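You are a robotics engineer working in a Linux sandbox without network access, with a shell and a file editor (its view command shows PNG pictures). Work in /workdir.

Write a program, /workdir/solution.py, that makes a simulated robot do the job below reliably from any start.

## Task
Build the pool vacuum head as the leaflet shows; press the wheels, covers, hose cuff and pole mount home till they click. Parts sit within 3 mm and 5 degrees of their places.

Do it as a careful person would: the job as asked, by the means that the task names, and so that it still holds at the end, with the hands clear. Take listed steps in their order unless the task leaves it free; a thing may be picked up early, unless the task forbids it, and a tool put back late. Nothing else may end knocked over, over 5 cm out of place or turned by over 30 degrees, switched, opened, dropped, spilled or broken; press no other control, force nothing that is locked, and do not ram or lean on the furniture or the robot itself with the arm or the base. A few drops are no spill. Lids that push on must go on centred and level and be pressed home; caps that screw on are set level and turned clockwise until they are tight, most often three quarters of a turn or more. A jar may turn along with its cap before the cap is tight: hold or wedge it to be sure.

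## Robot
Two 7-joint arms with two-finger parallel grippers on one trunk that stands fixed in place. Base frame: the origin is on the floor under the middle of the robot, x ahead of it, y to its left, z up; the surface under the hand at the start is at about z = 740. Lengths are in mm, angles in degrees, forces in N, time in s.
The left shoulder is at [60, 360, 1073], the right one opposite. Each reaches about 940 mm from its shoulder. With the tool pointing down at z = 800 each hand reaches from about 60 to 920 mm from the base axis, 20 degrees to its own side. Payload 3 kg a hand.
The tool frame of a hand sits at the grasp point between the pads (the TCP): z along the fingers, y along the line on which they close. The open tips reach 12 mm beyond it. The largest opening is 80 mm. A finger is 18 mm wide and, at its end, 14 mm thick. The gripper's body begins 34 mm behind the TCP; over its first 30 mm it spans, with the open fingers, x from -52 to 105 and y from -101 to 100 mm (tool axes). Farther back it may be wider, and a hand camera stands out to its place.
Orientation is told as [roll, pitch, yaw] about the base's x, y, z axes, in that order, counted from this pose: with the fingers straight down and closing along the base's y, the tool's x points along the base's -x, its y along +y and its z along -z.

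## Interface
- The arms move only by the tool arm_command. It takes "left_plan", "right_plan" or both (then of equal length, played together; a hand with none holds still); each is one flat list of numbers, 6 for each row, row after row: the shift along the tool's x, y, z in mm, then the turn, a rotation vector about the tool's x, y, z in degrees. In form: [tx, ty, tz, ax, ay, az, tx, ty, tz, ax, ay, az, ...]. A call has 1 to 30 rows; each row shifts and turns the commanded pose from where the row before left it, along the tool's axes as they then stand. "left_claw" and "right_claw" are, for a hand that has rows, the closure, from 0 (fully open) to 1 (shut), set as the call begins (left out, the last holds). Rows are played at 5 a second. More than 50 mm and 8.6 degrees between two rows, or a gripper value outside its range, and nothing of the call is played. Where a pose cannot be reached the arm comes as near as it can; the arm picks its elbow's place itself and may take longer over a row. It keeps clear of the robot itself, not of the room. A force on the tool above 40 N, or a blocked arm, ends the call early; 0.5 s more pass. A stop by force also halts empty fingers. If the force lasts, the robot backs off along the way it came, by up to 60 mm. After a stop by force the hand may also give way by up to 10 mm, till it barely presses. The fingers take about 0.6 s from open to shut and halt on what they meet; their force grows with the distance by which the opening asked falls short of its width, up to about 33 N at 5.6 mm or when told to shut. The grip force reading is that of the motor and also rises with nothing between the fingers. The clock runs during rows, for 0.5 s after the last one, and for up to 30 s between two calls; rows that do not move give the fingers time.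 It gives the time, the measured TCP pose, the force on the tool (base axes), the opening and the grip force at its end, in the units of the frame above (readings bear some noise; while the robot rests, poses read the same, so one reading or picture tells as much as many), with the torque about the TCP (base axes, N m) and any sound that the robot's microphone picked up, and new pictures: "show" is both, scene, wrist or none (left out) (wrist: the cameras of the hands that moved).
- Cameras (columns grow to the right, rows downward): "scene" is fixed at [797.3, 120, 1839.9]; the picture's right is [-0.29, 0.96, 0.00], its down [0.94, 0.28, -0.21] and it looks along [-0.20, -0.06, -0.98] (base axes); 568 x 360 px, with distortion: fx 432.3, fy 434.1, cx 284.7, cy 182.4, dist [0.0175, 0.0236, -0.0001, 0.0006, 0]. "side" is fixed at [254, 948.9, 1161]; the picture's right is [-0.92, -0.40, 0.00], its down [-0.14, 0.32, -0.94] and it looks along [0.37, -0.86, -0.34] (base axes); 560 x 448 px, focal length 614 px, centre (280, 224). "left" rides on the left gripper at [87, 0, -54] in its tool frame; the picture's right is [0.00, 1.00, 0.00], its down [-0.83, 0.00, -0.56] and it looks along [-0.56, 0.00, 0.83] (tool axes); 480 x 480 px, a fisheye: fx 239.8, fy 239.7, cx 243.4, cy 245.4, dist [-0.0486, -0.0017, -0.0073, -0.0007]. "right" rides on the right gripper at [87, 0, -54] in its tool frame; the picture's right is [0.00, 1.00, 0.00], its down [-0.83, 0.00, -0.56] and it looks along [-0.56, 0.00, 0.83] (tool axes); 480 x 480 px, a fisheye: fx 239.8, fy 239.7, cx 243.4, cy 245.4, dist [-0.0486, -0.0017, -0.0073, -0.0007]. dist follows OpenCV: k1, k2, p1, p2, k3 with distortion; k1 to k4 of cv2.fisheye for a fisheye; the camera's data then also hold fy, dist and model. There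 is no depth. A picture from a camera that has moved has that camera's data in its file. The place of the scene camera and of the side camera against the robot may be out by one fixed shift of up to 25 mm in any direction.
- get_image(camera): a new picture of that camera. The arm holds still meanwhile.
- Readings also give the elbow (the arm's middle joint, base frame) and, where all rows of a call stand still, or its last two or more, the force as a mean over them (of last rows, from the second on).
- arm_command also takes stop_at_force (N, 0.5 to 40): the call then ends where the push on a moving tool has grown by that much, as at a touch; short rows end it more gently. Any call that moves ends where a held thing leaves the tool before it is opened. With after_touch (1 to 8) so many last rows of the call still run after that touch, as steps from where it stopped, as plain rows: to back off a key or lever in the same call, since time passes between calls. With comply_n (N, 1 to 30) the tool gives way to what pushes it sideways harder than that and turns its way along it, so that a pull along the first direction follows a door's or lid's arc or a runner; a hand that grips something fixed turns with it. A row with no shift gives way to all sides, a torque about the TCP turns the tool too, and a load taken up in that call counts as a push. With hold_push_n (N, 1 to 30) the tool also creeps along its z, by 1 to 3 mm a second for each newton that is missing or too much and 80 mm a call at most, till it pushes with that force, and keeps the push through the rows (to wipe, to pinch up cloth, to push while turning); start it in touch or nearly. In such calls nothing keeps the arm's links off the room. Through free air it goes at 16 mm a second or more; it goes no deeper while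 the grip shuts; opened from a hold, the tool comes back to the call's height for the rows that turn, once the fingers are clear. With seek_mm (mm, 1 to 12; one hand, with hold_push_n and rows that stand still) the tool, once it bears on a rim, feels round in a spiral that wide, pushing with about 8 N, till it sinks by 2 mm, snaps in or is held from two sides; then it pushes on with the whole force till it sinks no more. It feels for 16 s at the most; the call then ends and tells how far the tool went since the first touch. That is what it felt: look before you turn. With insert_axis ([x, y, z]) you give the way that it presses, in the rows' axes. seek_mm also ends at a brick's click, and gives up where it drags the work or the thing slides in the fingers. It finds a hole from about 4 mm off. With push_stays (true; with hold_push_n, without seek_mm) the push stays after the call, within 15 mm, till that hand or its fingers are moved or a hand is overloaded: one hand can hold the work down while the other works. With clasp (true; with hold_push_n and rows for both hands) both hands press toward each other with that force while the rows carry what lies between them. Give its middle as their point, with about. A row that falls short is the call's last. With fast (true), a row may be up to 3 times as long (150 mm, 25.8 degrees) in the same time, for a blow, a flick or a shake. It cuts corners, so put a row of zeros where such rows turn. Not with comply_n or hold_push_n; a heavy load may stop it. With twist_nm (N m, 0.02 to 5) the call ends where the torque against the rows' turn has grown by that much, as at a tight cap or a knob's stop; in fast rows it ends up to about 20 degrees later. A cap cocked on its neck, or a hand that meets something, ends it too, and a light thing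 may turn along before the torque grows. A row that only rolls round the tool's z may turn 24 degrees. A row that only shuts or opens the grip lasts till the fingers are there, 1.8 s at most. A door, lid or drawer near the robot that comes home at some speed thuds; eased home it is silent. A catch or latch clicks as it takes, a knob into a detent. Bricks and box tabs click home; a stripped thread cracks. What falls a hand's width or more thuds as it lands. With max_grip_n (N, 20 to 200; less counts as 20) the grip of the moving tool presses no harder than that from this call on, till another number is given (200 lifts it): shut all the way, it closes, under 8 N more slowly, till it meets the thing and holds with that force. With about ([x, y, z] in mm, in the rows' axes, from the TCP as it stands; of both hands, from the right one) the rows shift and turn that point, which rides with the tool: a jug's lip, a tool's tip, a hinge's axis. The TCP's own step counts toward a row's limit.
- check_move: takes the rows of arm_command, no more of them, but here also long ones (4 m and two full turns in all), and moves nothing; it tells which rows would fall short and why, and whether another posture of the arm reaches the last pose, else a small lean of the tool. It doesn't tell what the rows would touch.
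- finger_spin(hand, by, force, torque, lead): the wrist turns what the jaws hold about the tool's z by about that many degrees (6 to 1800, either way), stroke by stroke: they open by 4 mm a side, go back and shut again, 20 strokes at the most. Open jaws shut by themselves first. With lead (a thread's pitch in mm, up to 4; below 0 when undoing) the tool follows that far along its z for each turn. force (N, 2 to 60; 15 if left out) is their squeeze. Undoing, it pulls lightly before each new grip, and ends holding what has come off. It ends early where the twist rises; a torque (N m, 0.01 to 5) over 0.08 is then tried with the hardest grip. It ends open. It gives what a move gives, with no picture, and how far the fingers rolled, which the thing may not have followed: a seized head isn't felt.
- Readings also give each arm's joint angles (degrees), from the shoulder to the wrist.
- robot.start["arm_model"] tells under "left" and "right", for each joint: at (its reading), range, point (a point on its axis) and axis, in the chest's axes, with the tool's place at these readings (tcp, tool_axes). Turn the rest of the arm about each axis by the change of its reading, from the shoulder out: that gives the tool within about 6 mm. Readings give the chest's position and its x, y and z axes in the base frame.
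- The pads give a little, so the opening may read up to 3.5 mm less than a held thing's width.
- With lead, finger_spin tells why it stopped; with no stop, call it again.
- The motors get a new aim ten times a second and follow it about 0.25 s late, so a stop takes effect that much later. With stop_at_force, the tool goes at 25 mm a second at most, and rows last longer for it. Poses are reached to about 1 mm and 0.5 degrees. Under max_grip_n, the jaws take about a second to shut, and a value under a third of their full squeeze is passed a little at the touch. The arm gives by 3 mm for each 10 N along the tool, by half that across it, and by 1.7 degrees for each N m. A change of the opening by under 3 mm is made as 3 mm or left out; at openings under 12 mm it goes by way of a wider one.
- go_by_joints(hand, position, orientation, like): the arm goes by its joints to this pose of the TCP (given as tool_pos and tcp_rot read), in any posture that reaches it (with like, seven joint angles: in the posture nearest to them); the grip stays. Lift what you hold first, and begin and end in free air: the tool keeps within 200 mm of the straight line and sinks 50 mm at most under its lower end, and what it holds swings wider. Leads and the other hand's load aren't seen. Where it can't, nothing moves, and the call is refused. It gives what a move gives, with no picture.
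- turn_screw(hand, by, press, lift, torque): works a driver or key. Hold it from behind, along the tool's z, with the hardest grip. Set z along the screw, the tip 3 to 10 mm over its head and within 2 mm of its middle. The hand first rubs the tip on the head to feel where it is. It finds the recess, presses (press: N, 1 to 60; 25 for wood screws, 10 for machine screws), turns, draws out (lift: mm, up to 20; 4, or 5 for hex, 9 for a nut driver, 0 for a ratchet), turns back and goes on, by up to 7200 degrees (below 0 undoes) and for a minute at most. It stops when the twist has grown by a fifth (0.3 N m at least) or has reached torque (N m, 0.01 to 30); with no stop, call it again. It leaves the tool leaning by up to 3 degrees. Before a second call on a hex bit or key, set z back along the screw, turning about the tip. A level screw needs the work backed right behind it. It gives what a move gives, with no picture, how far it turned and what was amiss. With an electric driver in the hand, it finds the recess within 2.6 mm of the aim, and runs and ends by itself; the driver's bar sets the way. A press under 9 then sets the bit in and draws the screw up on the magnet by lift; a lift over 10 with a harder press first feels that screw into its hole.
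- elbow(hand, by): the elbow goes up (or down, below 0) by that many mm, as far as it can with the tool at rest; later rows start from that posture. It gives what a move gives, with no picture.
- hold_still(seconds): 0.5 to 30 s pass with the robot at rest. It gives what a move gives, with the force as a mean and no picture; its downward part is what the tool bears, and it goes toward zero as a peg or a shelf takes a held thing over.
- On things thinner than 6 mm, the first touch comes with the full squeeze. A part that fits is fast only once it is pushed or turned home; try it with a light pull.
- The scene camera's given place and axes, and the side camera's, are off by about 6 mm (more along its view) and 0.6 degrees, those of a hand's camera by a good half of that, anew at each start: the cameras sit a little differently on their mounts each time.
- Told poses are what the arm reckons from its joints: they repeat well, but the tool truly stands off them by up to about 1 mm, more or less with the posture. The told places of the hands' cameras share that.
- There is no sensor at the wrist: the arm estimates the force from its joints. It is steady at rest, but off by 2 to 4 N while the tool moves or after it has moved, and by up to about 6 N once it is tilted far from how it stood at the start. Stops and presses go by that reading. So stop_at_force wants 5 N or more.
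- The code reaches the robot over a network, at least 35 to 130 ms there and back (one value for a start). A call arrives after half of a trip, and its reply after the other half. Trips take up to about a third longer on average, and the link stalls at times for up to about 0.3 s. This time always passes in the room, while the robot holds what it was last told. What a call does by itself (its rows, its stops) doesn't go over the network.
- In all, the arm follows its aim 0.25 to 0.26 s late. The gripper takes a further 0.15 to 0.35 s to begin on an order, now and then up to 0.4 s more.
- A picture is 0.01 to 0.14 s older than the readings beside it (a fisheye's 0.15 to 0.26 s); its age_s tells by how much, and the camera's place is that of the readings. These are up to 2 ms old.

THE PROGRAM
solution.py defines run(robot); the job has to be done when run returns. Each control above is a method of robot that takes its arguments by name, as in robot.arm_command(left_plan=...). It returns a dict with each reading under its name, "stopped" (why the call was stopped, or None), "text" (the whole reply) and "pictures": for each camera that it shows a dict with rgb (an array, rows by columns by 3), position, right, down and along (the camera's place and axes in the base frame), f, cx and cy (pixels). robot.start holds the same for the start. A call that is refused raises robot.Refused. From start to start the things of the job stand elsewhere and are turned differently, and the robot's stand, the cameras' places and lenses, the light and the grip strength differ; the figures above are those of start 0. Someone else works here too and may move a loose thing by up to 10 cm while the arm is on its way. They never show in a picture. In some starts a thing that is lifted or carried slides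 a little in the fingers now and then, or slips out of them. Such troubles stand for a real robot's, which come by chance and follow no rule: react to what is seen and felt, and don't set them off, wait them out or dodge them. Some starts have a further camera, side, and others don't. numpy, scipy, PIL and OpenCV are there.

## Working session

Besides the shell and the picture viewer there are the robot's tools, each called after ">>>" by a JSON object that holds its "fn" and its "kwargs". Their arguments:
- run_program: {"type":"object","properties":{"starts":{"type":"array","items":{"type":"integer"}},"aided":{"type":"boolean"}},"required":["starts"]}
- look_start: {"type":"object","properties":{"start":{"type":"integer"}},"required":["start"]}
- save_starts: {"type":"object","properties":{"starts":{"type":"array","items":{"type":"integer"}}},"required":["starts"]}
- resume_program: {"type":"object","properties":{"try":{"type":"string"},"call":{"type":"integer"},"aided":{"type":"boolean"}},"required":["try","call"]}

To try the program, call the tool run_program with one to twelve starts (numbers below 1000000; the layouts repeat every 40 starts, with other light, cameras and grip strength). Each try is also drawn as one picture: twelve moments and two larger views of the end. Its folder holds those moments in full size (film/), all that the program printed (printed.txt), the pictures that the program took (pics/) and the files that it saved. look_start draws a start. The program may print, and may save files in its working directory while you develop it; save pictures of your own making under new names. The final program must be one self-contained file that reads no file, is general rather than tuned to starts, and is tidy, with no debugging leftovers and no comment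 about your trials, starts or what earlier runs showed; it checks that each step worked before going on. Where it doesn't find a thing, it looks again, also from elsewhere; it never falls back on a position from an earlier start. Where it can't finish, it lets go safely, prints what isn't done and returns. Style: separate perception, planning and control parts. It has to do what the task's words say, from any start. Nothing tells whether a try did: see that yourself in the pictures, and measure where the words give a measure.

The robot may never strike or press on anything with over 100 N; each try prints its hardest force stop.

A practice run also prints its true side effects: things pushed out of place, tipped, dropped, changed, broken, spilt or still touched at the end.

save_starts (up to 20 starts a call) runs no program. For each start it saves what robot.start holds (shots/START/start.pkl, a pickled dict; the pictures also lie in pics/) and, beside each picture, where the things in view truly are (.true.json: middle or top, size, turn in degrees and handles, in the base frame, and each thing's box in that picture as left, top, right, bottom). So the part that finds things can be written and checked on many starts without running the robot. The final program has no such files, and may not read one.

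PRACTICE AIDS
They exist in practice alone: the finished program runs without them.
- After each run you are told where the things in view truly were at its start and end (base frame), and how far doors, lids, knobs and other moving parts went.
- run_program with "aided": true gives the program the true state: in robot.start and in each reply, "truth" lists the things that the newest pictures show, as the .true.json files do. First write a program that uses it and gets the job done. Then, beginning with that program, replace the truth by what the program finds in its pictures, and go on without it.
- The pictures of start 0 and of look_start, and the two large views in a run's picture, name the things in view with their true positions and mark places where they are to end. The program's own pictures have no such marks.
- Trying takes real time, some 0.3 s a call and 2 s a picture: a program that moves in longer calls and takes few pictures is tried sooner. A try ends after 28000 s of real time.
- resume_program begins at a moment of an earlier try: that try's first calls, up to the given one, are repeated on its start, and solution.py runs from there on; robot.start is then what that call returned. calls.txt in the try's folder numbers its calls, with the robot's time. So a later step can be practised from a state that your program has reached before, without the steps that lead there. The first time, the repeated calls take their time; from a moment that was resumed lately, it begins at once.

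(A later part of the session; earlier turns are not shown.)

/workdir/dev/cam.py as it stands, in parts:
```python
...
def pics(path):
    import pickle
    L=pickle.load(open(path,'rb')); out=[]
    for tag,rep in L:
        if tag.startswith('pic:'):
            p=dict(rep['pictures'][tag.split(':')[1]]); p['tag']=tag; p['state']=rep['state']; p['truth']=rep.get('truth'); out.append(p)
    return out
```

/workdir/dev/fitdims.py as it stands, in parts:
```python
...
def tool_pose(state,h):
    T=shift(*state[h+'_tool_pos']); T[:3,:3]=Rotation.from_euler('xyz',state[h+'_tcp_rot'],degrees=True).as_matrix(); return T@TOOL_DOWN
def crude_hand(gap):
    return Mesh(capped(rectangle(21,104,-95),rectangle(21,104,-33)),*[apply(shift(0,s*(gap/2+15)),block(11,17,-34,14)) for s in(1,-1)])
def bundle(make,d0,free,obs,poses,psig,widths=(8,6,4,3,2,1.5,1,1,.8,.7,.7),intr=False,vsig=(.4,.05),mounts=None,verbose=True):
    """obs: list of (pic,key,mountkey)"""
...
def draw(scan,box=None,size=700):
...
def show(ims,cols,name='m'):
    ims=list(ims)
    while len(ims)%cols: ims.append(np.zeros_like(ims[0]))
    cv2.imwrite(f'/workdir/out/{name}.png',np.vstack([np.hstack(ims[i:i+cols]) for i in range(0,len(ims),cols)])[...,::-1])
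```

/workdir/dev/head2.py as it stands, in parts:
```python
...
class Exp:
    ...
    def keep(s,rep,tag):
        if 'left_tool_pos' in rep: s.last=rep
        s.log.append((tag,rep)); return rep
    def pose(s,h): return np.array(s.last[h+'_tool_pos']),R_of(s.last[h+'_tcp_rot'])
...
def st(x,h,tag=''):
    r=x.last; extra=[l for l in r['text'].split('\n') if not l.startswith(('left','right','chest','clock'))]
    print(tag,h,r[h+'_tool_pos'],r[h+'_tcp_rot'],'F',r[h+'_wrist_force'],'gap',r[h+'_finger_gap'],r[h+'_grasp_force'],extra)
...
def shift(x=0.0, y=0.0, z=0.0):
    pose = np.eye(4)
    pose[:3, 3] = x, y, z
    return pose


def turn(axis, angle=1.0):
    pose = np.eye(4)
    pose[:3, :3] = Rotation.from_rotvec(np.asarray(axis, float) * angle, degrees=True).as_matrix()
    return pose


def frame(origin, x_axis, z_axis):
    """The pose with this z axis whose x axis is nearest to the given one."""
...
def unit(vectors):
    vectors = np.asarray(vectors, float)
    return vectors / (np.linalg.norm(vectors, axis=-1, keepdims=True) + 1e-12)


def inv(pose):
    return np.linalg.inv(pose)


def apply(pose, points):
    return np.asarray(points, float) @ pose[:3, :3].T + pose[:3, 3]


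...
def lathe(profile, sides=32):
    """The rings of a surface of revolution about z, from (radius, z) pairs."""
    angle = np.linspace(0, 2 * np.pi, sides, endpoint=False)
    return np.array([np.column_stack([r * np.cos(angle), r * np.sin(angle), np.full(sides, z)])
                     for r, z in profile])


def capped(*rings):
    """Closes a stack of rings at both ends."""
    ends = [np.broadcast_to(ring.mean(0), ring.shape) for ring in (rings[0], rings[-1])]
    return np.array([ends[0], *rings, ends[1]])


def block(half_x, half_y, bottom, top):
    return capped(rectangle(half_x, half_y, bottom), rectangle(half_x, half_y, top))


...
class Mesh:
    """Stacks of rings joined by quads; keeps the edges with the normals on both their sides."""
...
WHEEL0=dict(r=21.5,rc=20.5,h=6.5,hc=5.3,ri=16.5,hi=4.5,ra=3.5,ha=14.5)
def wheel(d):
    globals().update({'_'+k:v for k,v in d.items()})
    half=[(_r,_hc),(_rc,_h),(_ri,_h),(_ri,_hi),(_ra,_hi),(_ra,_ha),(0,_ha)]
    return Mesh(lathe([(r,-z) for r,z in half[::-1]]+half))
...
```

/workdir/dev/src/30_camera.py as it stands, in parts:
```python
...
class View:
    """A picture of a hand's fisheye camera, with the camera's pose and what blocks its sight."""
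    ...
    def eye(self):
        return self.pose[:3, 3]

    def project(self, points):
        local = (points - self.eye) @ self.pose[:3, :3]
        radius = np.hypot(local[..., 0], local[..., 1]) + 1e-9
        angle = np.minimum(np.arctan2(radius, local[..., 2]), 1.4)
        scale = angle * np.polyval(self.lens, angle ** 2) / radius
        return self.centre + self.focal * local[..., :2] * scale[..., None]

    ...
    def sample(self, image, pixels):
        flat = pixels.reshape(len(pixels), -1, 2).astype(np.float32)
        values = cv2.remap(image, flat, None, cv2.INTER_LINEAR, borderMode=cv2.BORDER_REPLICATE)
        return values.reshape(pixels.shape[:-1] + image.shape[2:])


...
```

View /workdir/out/m.png

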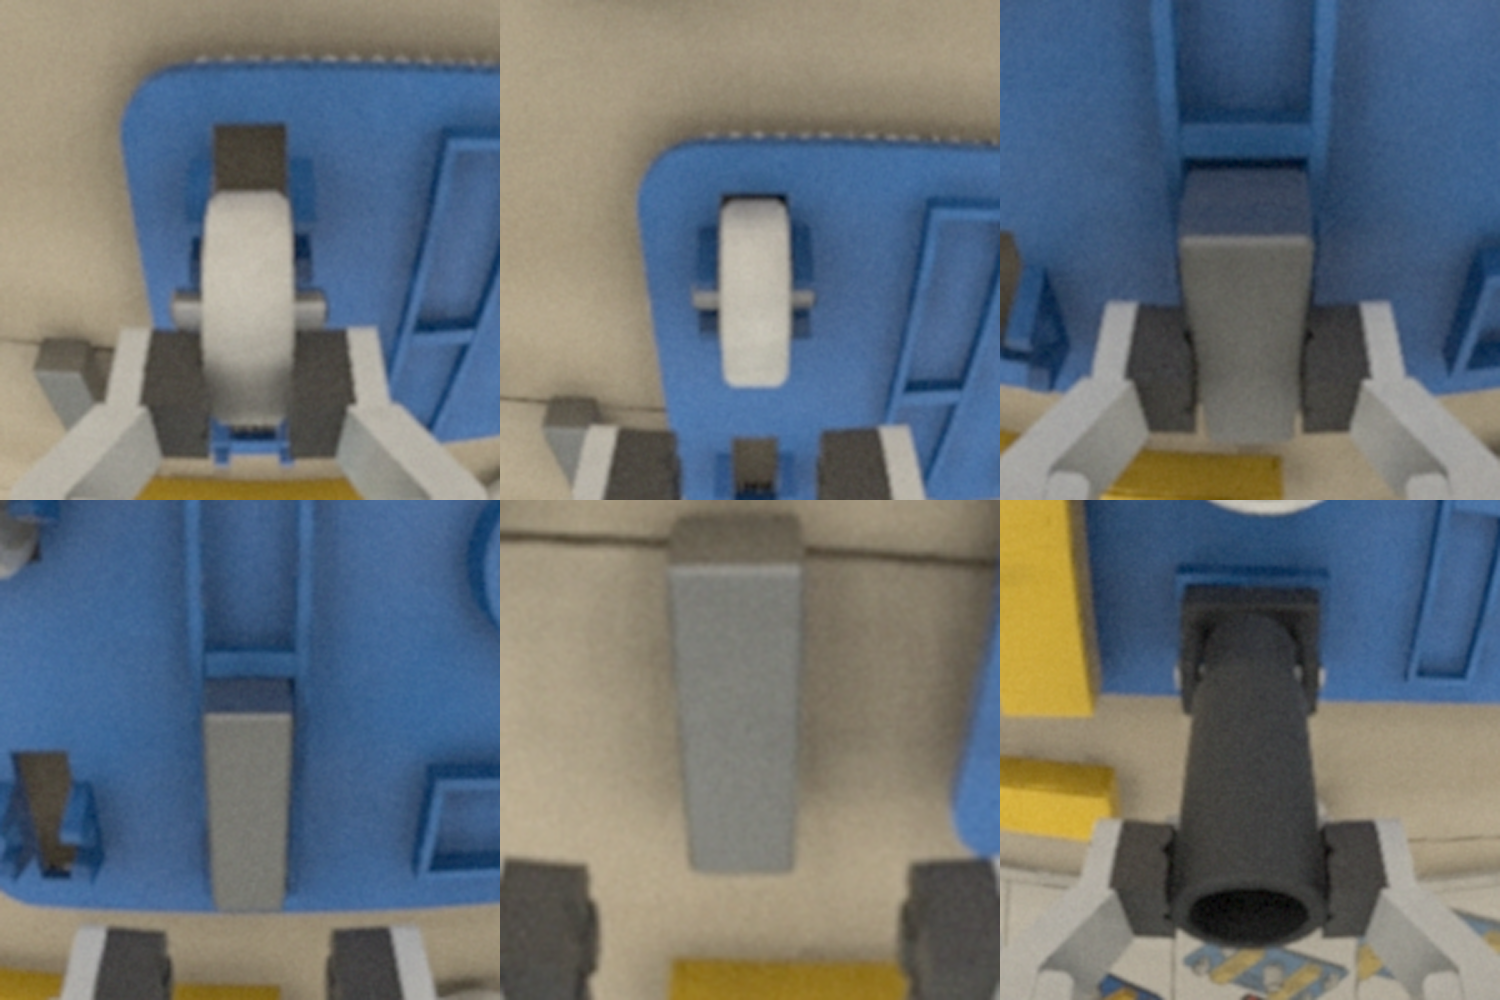

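```bash
cd /workdir; cat runs/006_start3/calls.txt | sed -n '36,56p' | tr '\n' ';'; cp solution.py dev/exp3.py; python3 - <<'E'
import pickle
L=pickle.load(open('/workdir/runs/006_start3/log.pkl','rb'))
print([(i,t) for i,(t,r) in enumerate(L) if t=='push'])
E
cp dev/head2.py solution.py; cat >> solution.py <<'E'
def run(robot):
    x=Exp(robot); h='right'; st(x,h)
    for F in (15,20,25,28,30):
        x.keep(x.r.arm_command(right_plan=[0.]*6*8,hold_push_n=F),'push'); st(x,h,F)
    for i in range(4):
        x.keep(x.r.arm_command(right_plan=[0,0,.7,0,0,0]),'push'); st(x,h,i)
        if x.last['stopped']: break
    print(x.last['text'])
    x.keep(x.r.arm_command(right_plan=[0,0,-5,0,0,0]*4),'push'); st(x,h,'up')
E
```

```text
36 56.5 s arm_command;37 57.3 s arm_command;38 57.4 s get_image;39 61.1 s go_by_joints;40 63.6 s go_by_joints;41 64.6 s arm_command;42 65.3 s arm_command;43 65.4 s get_image;44 66.3 s arm_command;45 67.1 s arm_command;46 67.1 s get_image;47 68.0 s arm_command;48 71.4 s arm_command;49 73.2 s arm_command;50 75.0 s arm_command;51 77.5 s arm_command;52 78.5 s arm_command;53 79.3 s arm_command;54 79.4 s get_image;55 80.3 s arm_command;56 81.6 s go_by_joints;[(49, 'push'), (50, 'push'), (123, 'push'), (124, 'push'), (160, 'push'), (161, 'push'), (197, 'push'), (198, 'push')]
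```

>>> {"fn": "resume_program", "kwargs": {"try": "006_start3", "call": 48, "aided": true}}

```text
start 3: the program ran to its end; ended at 88 s after 10 calls; force stops 0; side effects: vac wheel is still touched; picture: runs/007_start3/film.png
truly, at the start (base frame, mm): vacuum head body middle [610.0, 0.0, 755.0], turned -90.0 degrees; ballast weight middle [687.0, -362.0, 748.0], turned -59.0 degrees; ballast weight middle [674.0, -182.0, 748.0], turned -86.0 degrees; ballast weight middle [619.0, -247.0, 748.0], turned -42.0 degrees; ballast weight middle [482.0, -136.0, 748.0], turned -144.0 degrees; wheel middle [780.0, 217.0, 754.0], turned -17.0 degrees; wheel middle [771.0, 24.0, 754.0], turned -78.0 degrees; wheel middle [374.0, 237.0, 754.0], turned -26.0 degrees; wheel middle [710.0, 243.0, 754.0], turned 112.0 degrees; weight cover middle [769.0, -122.0, 750.0], turned 1.0 degrees; weight cover middle [568.0, -419.0, 750.0], turned 12.0 degrees; hose cuff middle [663.0, 370.0, 761.0], turned 3.0 degrees; pole mount middle [426.0, 105.0, 754.0], turned -5.0 degrees; wheel holder middle [590.0, 255.0, 758.0], turned -90.0 degrees; leaflet middle [936.0, -22.0, 873.0], turned -87.0 degrees
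truly, at the end (base frame, mm): vacuum head body middle [616.0, 0.0, 757.0], turned -88.0 degrees; ballast weight middle [687.0, -362.0, 748.0], turned -59.0 degrees; ballast weight middle [674.0, -182.0, 748.0], turned -86.0 degrees; ballast weight middle [619.0, -247.0, 748.0], turned -42.0 degrees; ballast weight middle [482.0, -136.0, 748.0], turned -144.0 degrees; wheel middle [780.0, 217.0, 754.0], turned -17.0 degrees; wheel middle [771.0, 24.0, 754.0], turned -78.0 degrees; wheel middle [574.0, -123.0, 766.0], turned 92.0 degrees; wheel middle [710.0, 243.0, 754.0], turned 112.0 degrees; weight cover middle [769.0, -122.0, 750.0], turned 1.0 degrees; weight cover middle [568.0, -419.0, 750.0], turned 12.0 degrees; hose cuff middle [663.0, 370.0, 761.0], turned 3.0 degrees; pole mount middle [426.0, 105.0, 754.0], turned -5.0 degrees; wheel holder middle [590.0, 255.0, 758.0], turned -90.0 degrees; leaflet middle [936.0, -22.0, 873.0], turned -87.0 degrees
 right [572.7, -123.3, 786.6] [-0.4, -2.2, 1.4] F [-1.4, -0.9, -0.1] gap 12.9 37.0 ['heard: snap', "stopped in row 13 (right hand): the force on the tool changed by as much as was asked; the commanded pose now lies on the row's line, as far along as the tool got"]
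15 right [573.9, -122.9, 786.6] [-0.4, -2.2, 1.5] F [-4.7, -2.9, 14.8] gap 12.9 36.8 []
20 right [574.0, -122.8, 786.6] [-0.4, -2.2, 1.5] F [-6.1, -3.7, 19.3] gap 12.9 37.0 []
25 right [574.1, -122.7, 786.5] [-0.4, -2.4, 1.6] F [-8.3, -4.7, 23.8] gap 12.9 36.7 []
28 right [574.3, -122.5, 786.5] [-0.4, -2.5, 1.6] F [-9.2, -5.1, 25.9] gap 12.9 36.6 []
30 right [574.6, -122.4, 786.5] [-0.3, -2.6, 1.7] F [-10.8, -3.9, 29.7] gap 12.9 37.1 []
0 right [574.6, -122.4, 786.5] [-0.3, -2.6, 1.7] F [-10.3, -3.8, 29.5] gap 12.9 36.6 []
1 right [574.7, -122.3, 786.4] [-0.3, -2.7, 1.7] F [-9.5, -4.0, 31.5] gap 12.9 37.2 []
2 right [574.8, -122.3, 786.4] [-0.3, -2.7, 1.7] F [-10.1, -4.5, 33.6] gap 12.9 36.8 []
3 right [574.8, -122.3, 786.4] [-0.3, -2.7, 1.7] F [-10.1, -4.4, 33.3] gap 12.9 36.7 []
clock: 85.4
left_tool_pos: [449.4, 329.9, 950.2]
left_tcp_rot: [-0.1, 0.0, -0.1]
left_wrist_force: [-0.3, 0.8, -0.2]
left_ft_torque: [-0.2, -0.09, -0.16]
left_finger_gap: 63.8
left_grasp_force: 0.1
left_joint angles: [2.7, -15.6, 1.8, 155.9, 1.0, 39.8, 3.6]
left_elbow: [54.1, 358.0, 1400.1]
right_tool_pos: [574.8, -122.3, 786.4]
right_tcp_rot: [-0.3, -2.7, 1.7]
right_wrist_force: [-10.1, -4.4, 33.3]
right_ft_torque: [0.06, -0.18, 0.11]
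right_finger_gap: 12.9
right_grasp_force: 36.7
right_joint angles: [18.1, 31.2, 6.0, 123.7, -11.0, 23.2, 31.5]
right_elbow: [278.9, -278.9, 1301.0]
right joints allow a turn about the tool's z of: [130.0, -270.0]
chest position: [-0.8, 0.1, 1073.0]
chest axes: [[1.0, 0.0, 0.0008], [0.0, 1.0, 0.0], [-0.0008, 0.0, 1.0]]
up right [572.7, -123.2, 790.0] [-0.6, -2.1, 1.6] F [-0.3, -0.5, -0.5] gap 12.9 37.0 []
```

```bash
cd /workdir/dev; grep -n heard ../runs/006_start3/printed.txt | sed 's/stopped in row.*\[/[/' | cut -c1-140; cat >> models0.py <<'E'
def bevelled(hx,hy,z0,z1,c,tx=0,ty=0):
    def ring(hx,hy,z,c): return np.array([[sx*a,sy*b,z] for sx,sy,o in((1,1,1),(-1,1,-1),(-1,-1,1),(1,-1,-1)) for a,b in[(hx,hy-c),(hx-c,hy)][::o]])
    return capped(ring(hx-c,hy-c,z0,.01),ring(hx,hy,z0+c,c),ring(hx-tx,hy-ty,z1-c,c),ring(hx-c-tx,hy-c-ty,z1,.01))
def brick2(d): return Mesh(bevelled(d['x'],d['y'],-d['z'],d['z'],d['c'],d['tx'],d['ty']))
POLE1=dict(fx=19.8,fy=12.8,fc=.7,z0=-50,z1=-38,ex0=13.7,ex1=17.6,ey=8.1,ez=-15.4,r0=12.4,z2=-10.2,r=13.7,z3=49,ri=11.5,rt=13.7)
def pole2(d):
    globals().update({'_'+k:v for k,v in d.items()})
    ears=[apply(shift(s*(_ex0+_ex1)/2),block((_ex1-_ex0)/2,_ey,_z1,_ez)) for s in(1,-1)]
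    return Mesh(bevelled(_fx,_fy,_z0,_z1,_fc),*ears,lathe([(_r0,_z1),(_r0,_z2),(_r,_z2),(_rt,_z3),(_ri,_z3),(_ri,20)]))
E
sed -i 's/^def crude_hand(gap):/def crude_hand(g):\n    return Mesh(capped(rectangle(21,104,-95),rectangle(21,104,-33)),*[apply(shift(0,s*(g\/2+7.5)),block(10,7.5,-34,13)) for s in(1,-1)],*[apply(shift(0,s*(g\/2+14)),block(11,14,-34,0)) for s in(1,-1)])\ndef crude_hand0(gap):/' fitdims.py
cat > t.py <<'E'
from fitdims import *
import pickle
A=pics('../runs/004_start3/log.pkl');B=pics('../runs/005_start3/log.pkl');C=pics('../runs/006_start3/log.pkl')
d,m=pickle.load(open('body2.pkl','rb'))
W=(4,3.1,3.1,2,2,1.5,1.5,1,1,1,.8,.7)
out=[]
w0=dict(x=8.9,y=30,z=8,c=.8,tx=0,ty=0)
print('weight');d,_,sc=bundle(brick2,w0,list(w0),[(C[i],'a','R') for i in(0,1,2)]+[(A[i],'b','R') for i in(11,17,19,16)]+[(C[i],'b','R') for i in(12,)]+[(C[17],'c','R')],{'a':shift(482,-136,748)@turn(Z,-144),'b':shift(674,-182,748)@turn(Z,-86),'c':shift(619,-247,748)@turn(Z,-42)},[2,2,.5,.1,.1,1],widths=W,mounts=m); out+=[draw(sc[i],size=500) for i in(1,7)]
w0=dict(x=16.4,y=71,z=10.25,c=.6,tx=0,ty=0)
print('cover');d,_,sc=bundle(brick2,w0,list(w0),[(C[i],'a','R') for i in(3,4,5,22)],{'a':shift(568,-419,750.2)@turn(Z,12)},[2,2,.5,.1,.1,1],widths=W,mounts=m); out+=[draw(sc[1],size=500)]
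gr=frame((0,0,45),-Y,-Z); TP=lambda p:tool_pose(p['state'],'right')@inv(gr)
print('pole');d,_,sc=bundle(pole2,POLE1,list(POLE1),[(p,'c','L') for p in A[26:29]+[C[33]]]+[(C[36],'d','R')],{'c':shift(426,105,754)@turn(Z,-5)@turn(X,89),'d':TP(C[36])},[2,2,2,2,2,2],widths=W,mounts=m); out+=[draw(sc[i],size=500) for i in(3,4)]
out.append(cv2.resize(C[35]['rgb'][140:400,110:370],(500,500),interpolation=cv2.INTER_CUBIC))
show(out,3)
E
python3 t.py
```

```text
7:   touch [ 0.  -0.1 -0.3  0.3 -0.   0.2] F [-1.4, -0.9, -0.1] 12.9 ['heard: snap', "stopped in row 13 (right hand): the force on the tool 
42:   push25 [-1.7  0.8 -0.3  0.1 -0.2  0. ] F [-6.7, -4.3, 24.5] 36.9 None ['heard: snap']
weight
x=9.01 y=30.18 z=8.38 c=1.10 tx=0.25 ty=0.29
rms [0.27, 0.33, 0.41, 0.24, 0.31, 0.37, 0.29, 0.38, 0.37] w [0.8, 0.8, 0.65, 0.85, 0.79, 0.68, 0.81, 0.71, 0.7]
a [-0.07 -0.1   0.03  0.07 -0.08 -0.32]
b [ 0.03 -0.39  0.02  0.05 -0.01  0.54]
c [ 0.27  0.29 -0.3   0.   -0.03  0.32]
view sd [0.28 0.22 0.26 0.01 0.01 0.01]
cover
x=16.49? y=71.61? z=9.70? c=0.81? tx=0.28? ty=0.35
rms [0.21, 0.16, 0.11, 0.17] w [0.87, 0.95, 0.96, 0.92]
a [ 0.41 -0.86  0.08 -0.    0.    0.3 ]
view sd [0.08 0.27 0.17 0.01 0.01 0.02]
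pole
fx=19.73 fy=12.94 fc=0.64 z0=-50.01? z1=-37.68? ex0=13.77 ex1=17.75 ey=8.06 ez=-14.87? r0=12.31 z2=-10.43? r=13.82 z3=49.56? ri=12.67 rt=13.72
rms [0.31, 0.34, 0.36, 0.3, 0.49] w [0.78, 0.76, 0.7, 0.8, 0.51]
c [-0.1  -0.01  0.47  0.02  0.27 -0.16]
d [-0.58  0.48  0.51 -0.19  1.63 -1.62]
view sd [0.15 0.25 0.16 0.01 0.02 0.03]
```

View /workdir/out/m.png

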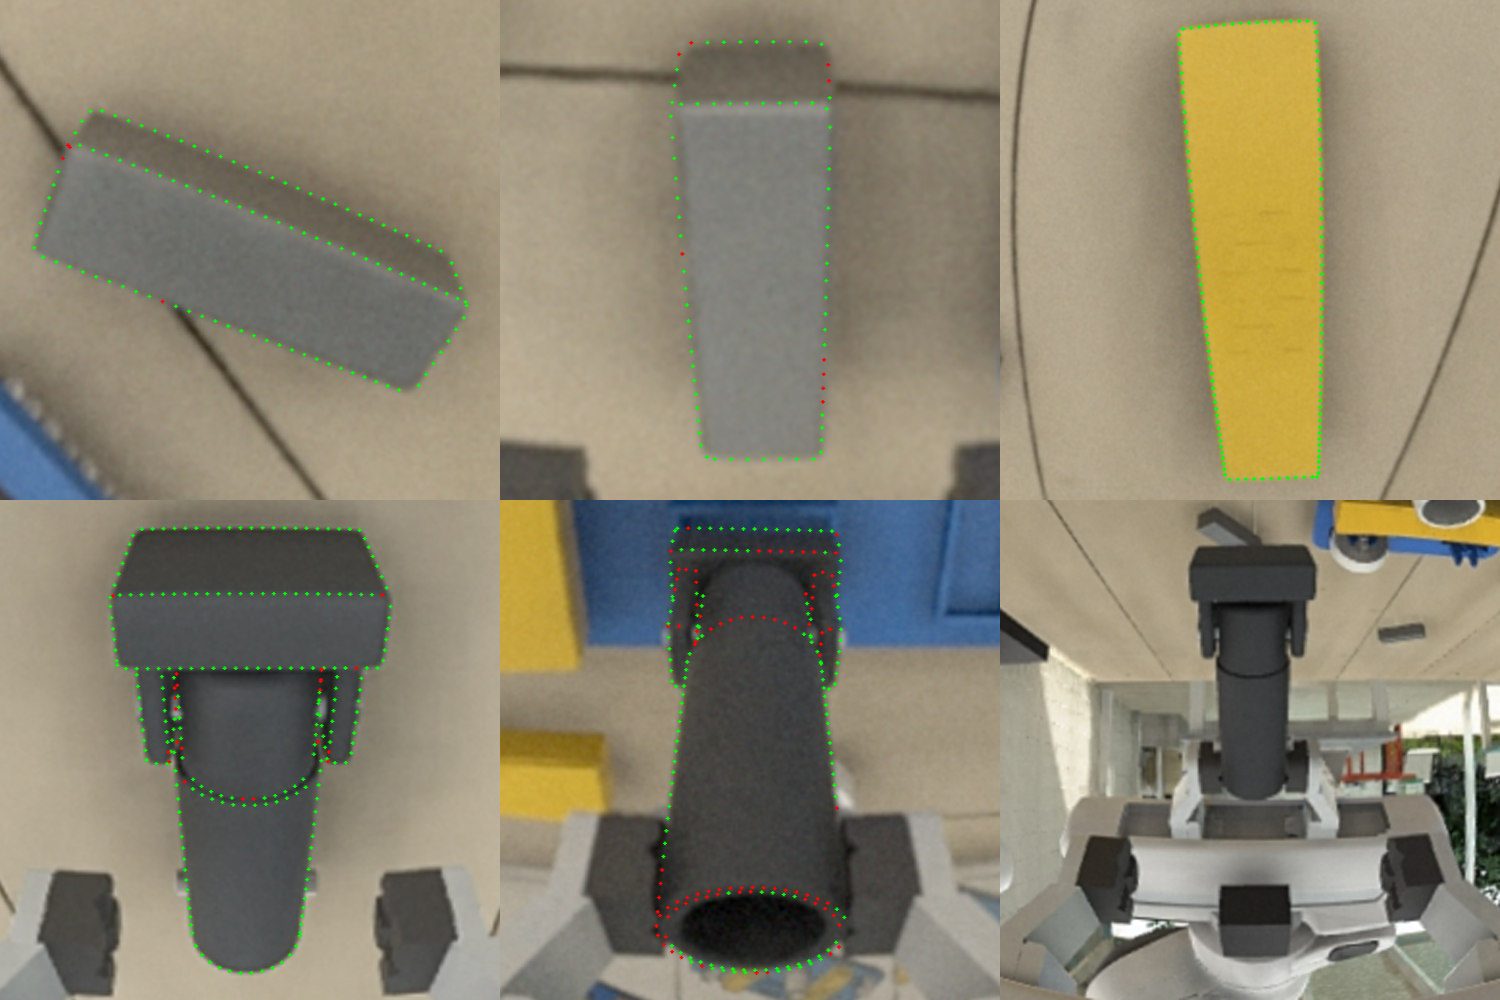

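```bash
cd /workdir/dev; cat > t.py <<'E'
from fitdims import *
import pickle,json
W=Mesh(bevelled(9,30,-8,8,1));
M={'ballast weight':(W,np.eye(4)),'wheel':(wheel(WHEEL0),turn(Y,90)),'weight cover':(Mesh(bevelled(16.4,71,-10,10,.7)),np.eye(4))}
rows={}
tabs=[]
for s in range(40):
    st=pickle.load(open(f'../shots/{s}/start.pkl','rb'))
    for h in('left','right'):
        p=st['pictures'][h]; v=View(p); th=json.load(open(f'../shots/{s}/pics/000_{h}.true.json'))['things']
        L=np.log(cv2.GaussianBlur(p['rgb'].astype(np.float32),(0,0),.8)+4)
        F=np.dstack([L.mean(2),L[...,0]-L[...,2],L[...,1]-(L[...,0]+L[...,2])/2])
        g=np.stack(np.meshgrid(np.arange(380,780,10),np.arange(-450,450,10),[740]),-1).reshape(-1,3).astype(float)
        g=g[unit(g-v.eye)@v.pose[:3,2]>.8]; f=v.sample(F,v.project(g)); t=np.median(f,0); tabs.append(np.r_[s,t,np.percentile(np.abs(f-t),50,axis=0)*1.48])
        for o in th:
            c=np.array(o['centre'],float)
            if unit(c-v.eye)@v.pose[:3,2]<.83 or o['name']=='leaflet': continue
            if o['name']=='vacuum head body': c=c+apply(turn(Z,o['yaw']),[40,0,0])
            q=v.project(c); d=np.stack(np.meshgrid(np.arange(-5,6),np.arange(-5,6)),-1).reshape(-1,2); f=v.sample(F,q+d)-t
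            k=np.argsort(-np.abs(f[:,1])-.3*np.abs(f[:,0]))[:40]
            rows.setdefault(o['name'],[]).append(np.median(f[k],0))
tabs=np.array(tabs); np.set_printoptions(suppress=True,precision=2,linewidth=150)
print('table',np.percentile(tabs[:,1:],[0,10,50,90,100],axis=0))
print(tabs[np.argsort(tabs[:,2])[[0,1,2,-1,-2]]],tabs[np.argsort(tabs[:,1])[[0,1,-1]]])
for k,r in rows.items(): print(k,len(r),np.percentile(r,[0,5,50,95,100],axis=0).T.round(2).tolist())
E
python3 t.py
```

```text
table [[4.54 0.14 0.02 0.04 0.01 0.  ]
 [4.68 0.21 0.04 0.08 0.02 0.01]
 [4.83 0.28 0.06 0.13 0.03 0.01]
 [5.01 0.35 0.07 0.29 0.05 0.01]
 [5.12 0.4  0.09 0.37 0.16 0.02]]
[[36.    4.68  0.14  0.09  0.16  0.02  0.01]
 [20.    4.8   0.16  0.06  0.09  0.02  0.01]
 [ 8.    4.8   0.16  0.04  0.18  0.03  0.01]
 [14.    5.04  0.4   0.06  0.04  0.01  0.01]
 [27.    5.02  0.39  0.02  0.1   0.02  0.01]] [[33.    4.54  0.27  0.06  0.3   0.16  0.01]
 [20.    4.56  0.27  0.04  0.37  0.08  0.02]
 [23.    5.12  0.28  0.06  0.04  0.01  0.  ]]
vacuum head body 35 [[-0.68, -0.63, -0.36, -0.17, -0.16], [-1.61, -1.53, -1.36, -1.26, -1.23], [-0.04, -0.03, -0.0, 0.04, 0.07]]
ballast weight 132 [[-1.09, -0.42, -0.22, -0.09, 0.08], [-0.28, -0.27, -0.26, -0.2, -0.12], [-0.04, -0.04, -0.03, -0.02, 0.03]]
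wheel 137 [[-1.16, 0.27, 0.37, 0.53, 0.59], [-0.24, -0.23, -0.22, -0.21, -0.17], [-0.04, -0.04, -0.03, -0.03, -0.02]]
hose cuff 42 [[-0.99, 0.34, 0.44, 0.59, 0.61], [-0.23, -0.23, -0.21, -0.2, -0.12], [-0.04, -0.03, -0.03, -0.03, -0.02]]
pole mount 36 [[-1.16, -1.02, -0.87, -0.65, -0.63], [-0.33, -0.32, -0.28, -0.24, -0.23], [-0.05, -0.04, -0.04, -0.03, -0.01]]
wheel holder 40 [[-0.51, -0.43, -0.36, -0.14, 0.54], [-0.21, 0.28, 0.38, 0.45, 0.5], [-0.03, 0.0, 0.02, 0.03, 0.05]]
weight cover 49 [[-0.84, -0.67, -0.19, -0.13, -0.09], [1.09, 1.11, 1.23, 1.59, 1.67], [0.4, 0.41, 0.47, 0.6, 0.66]]
```

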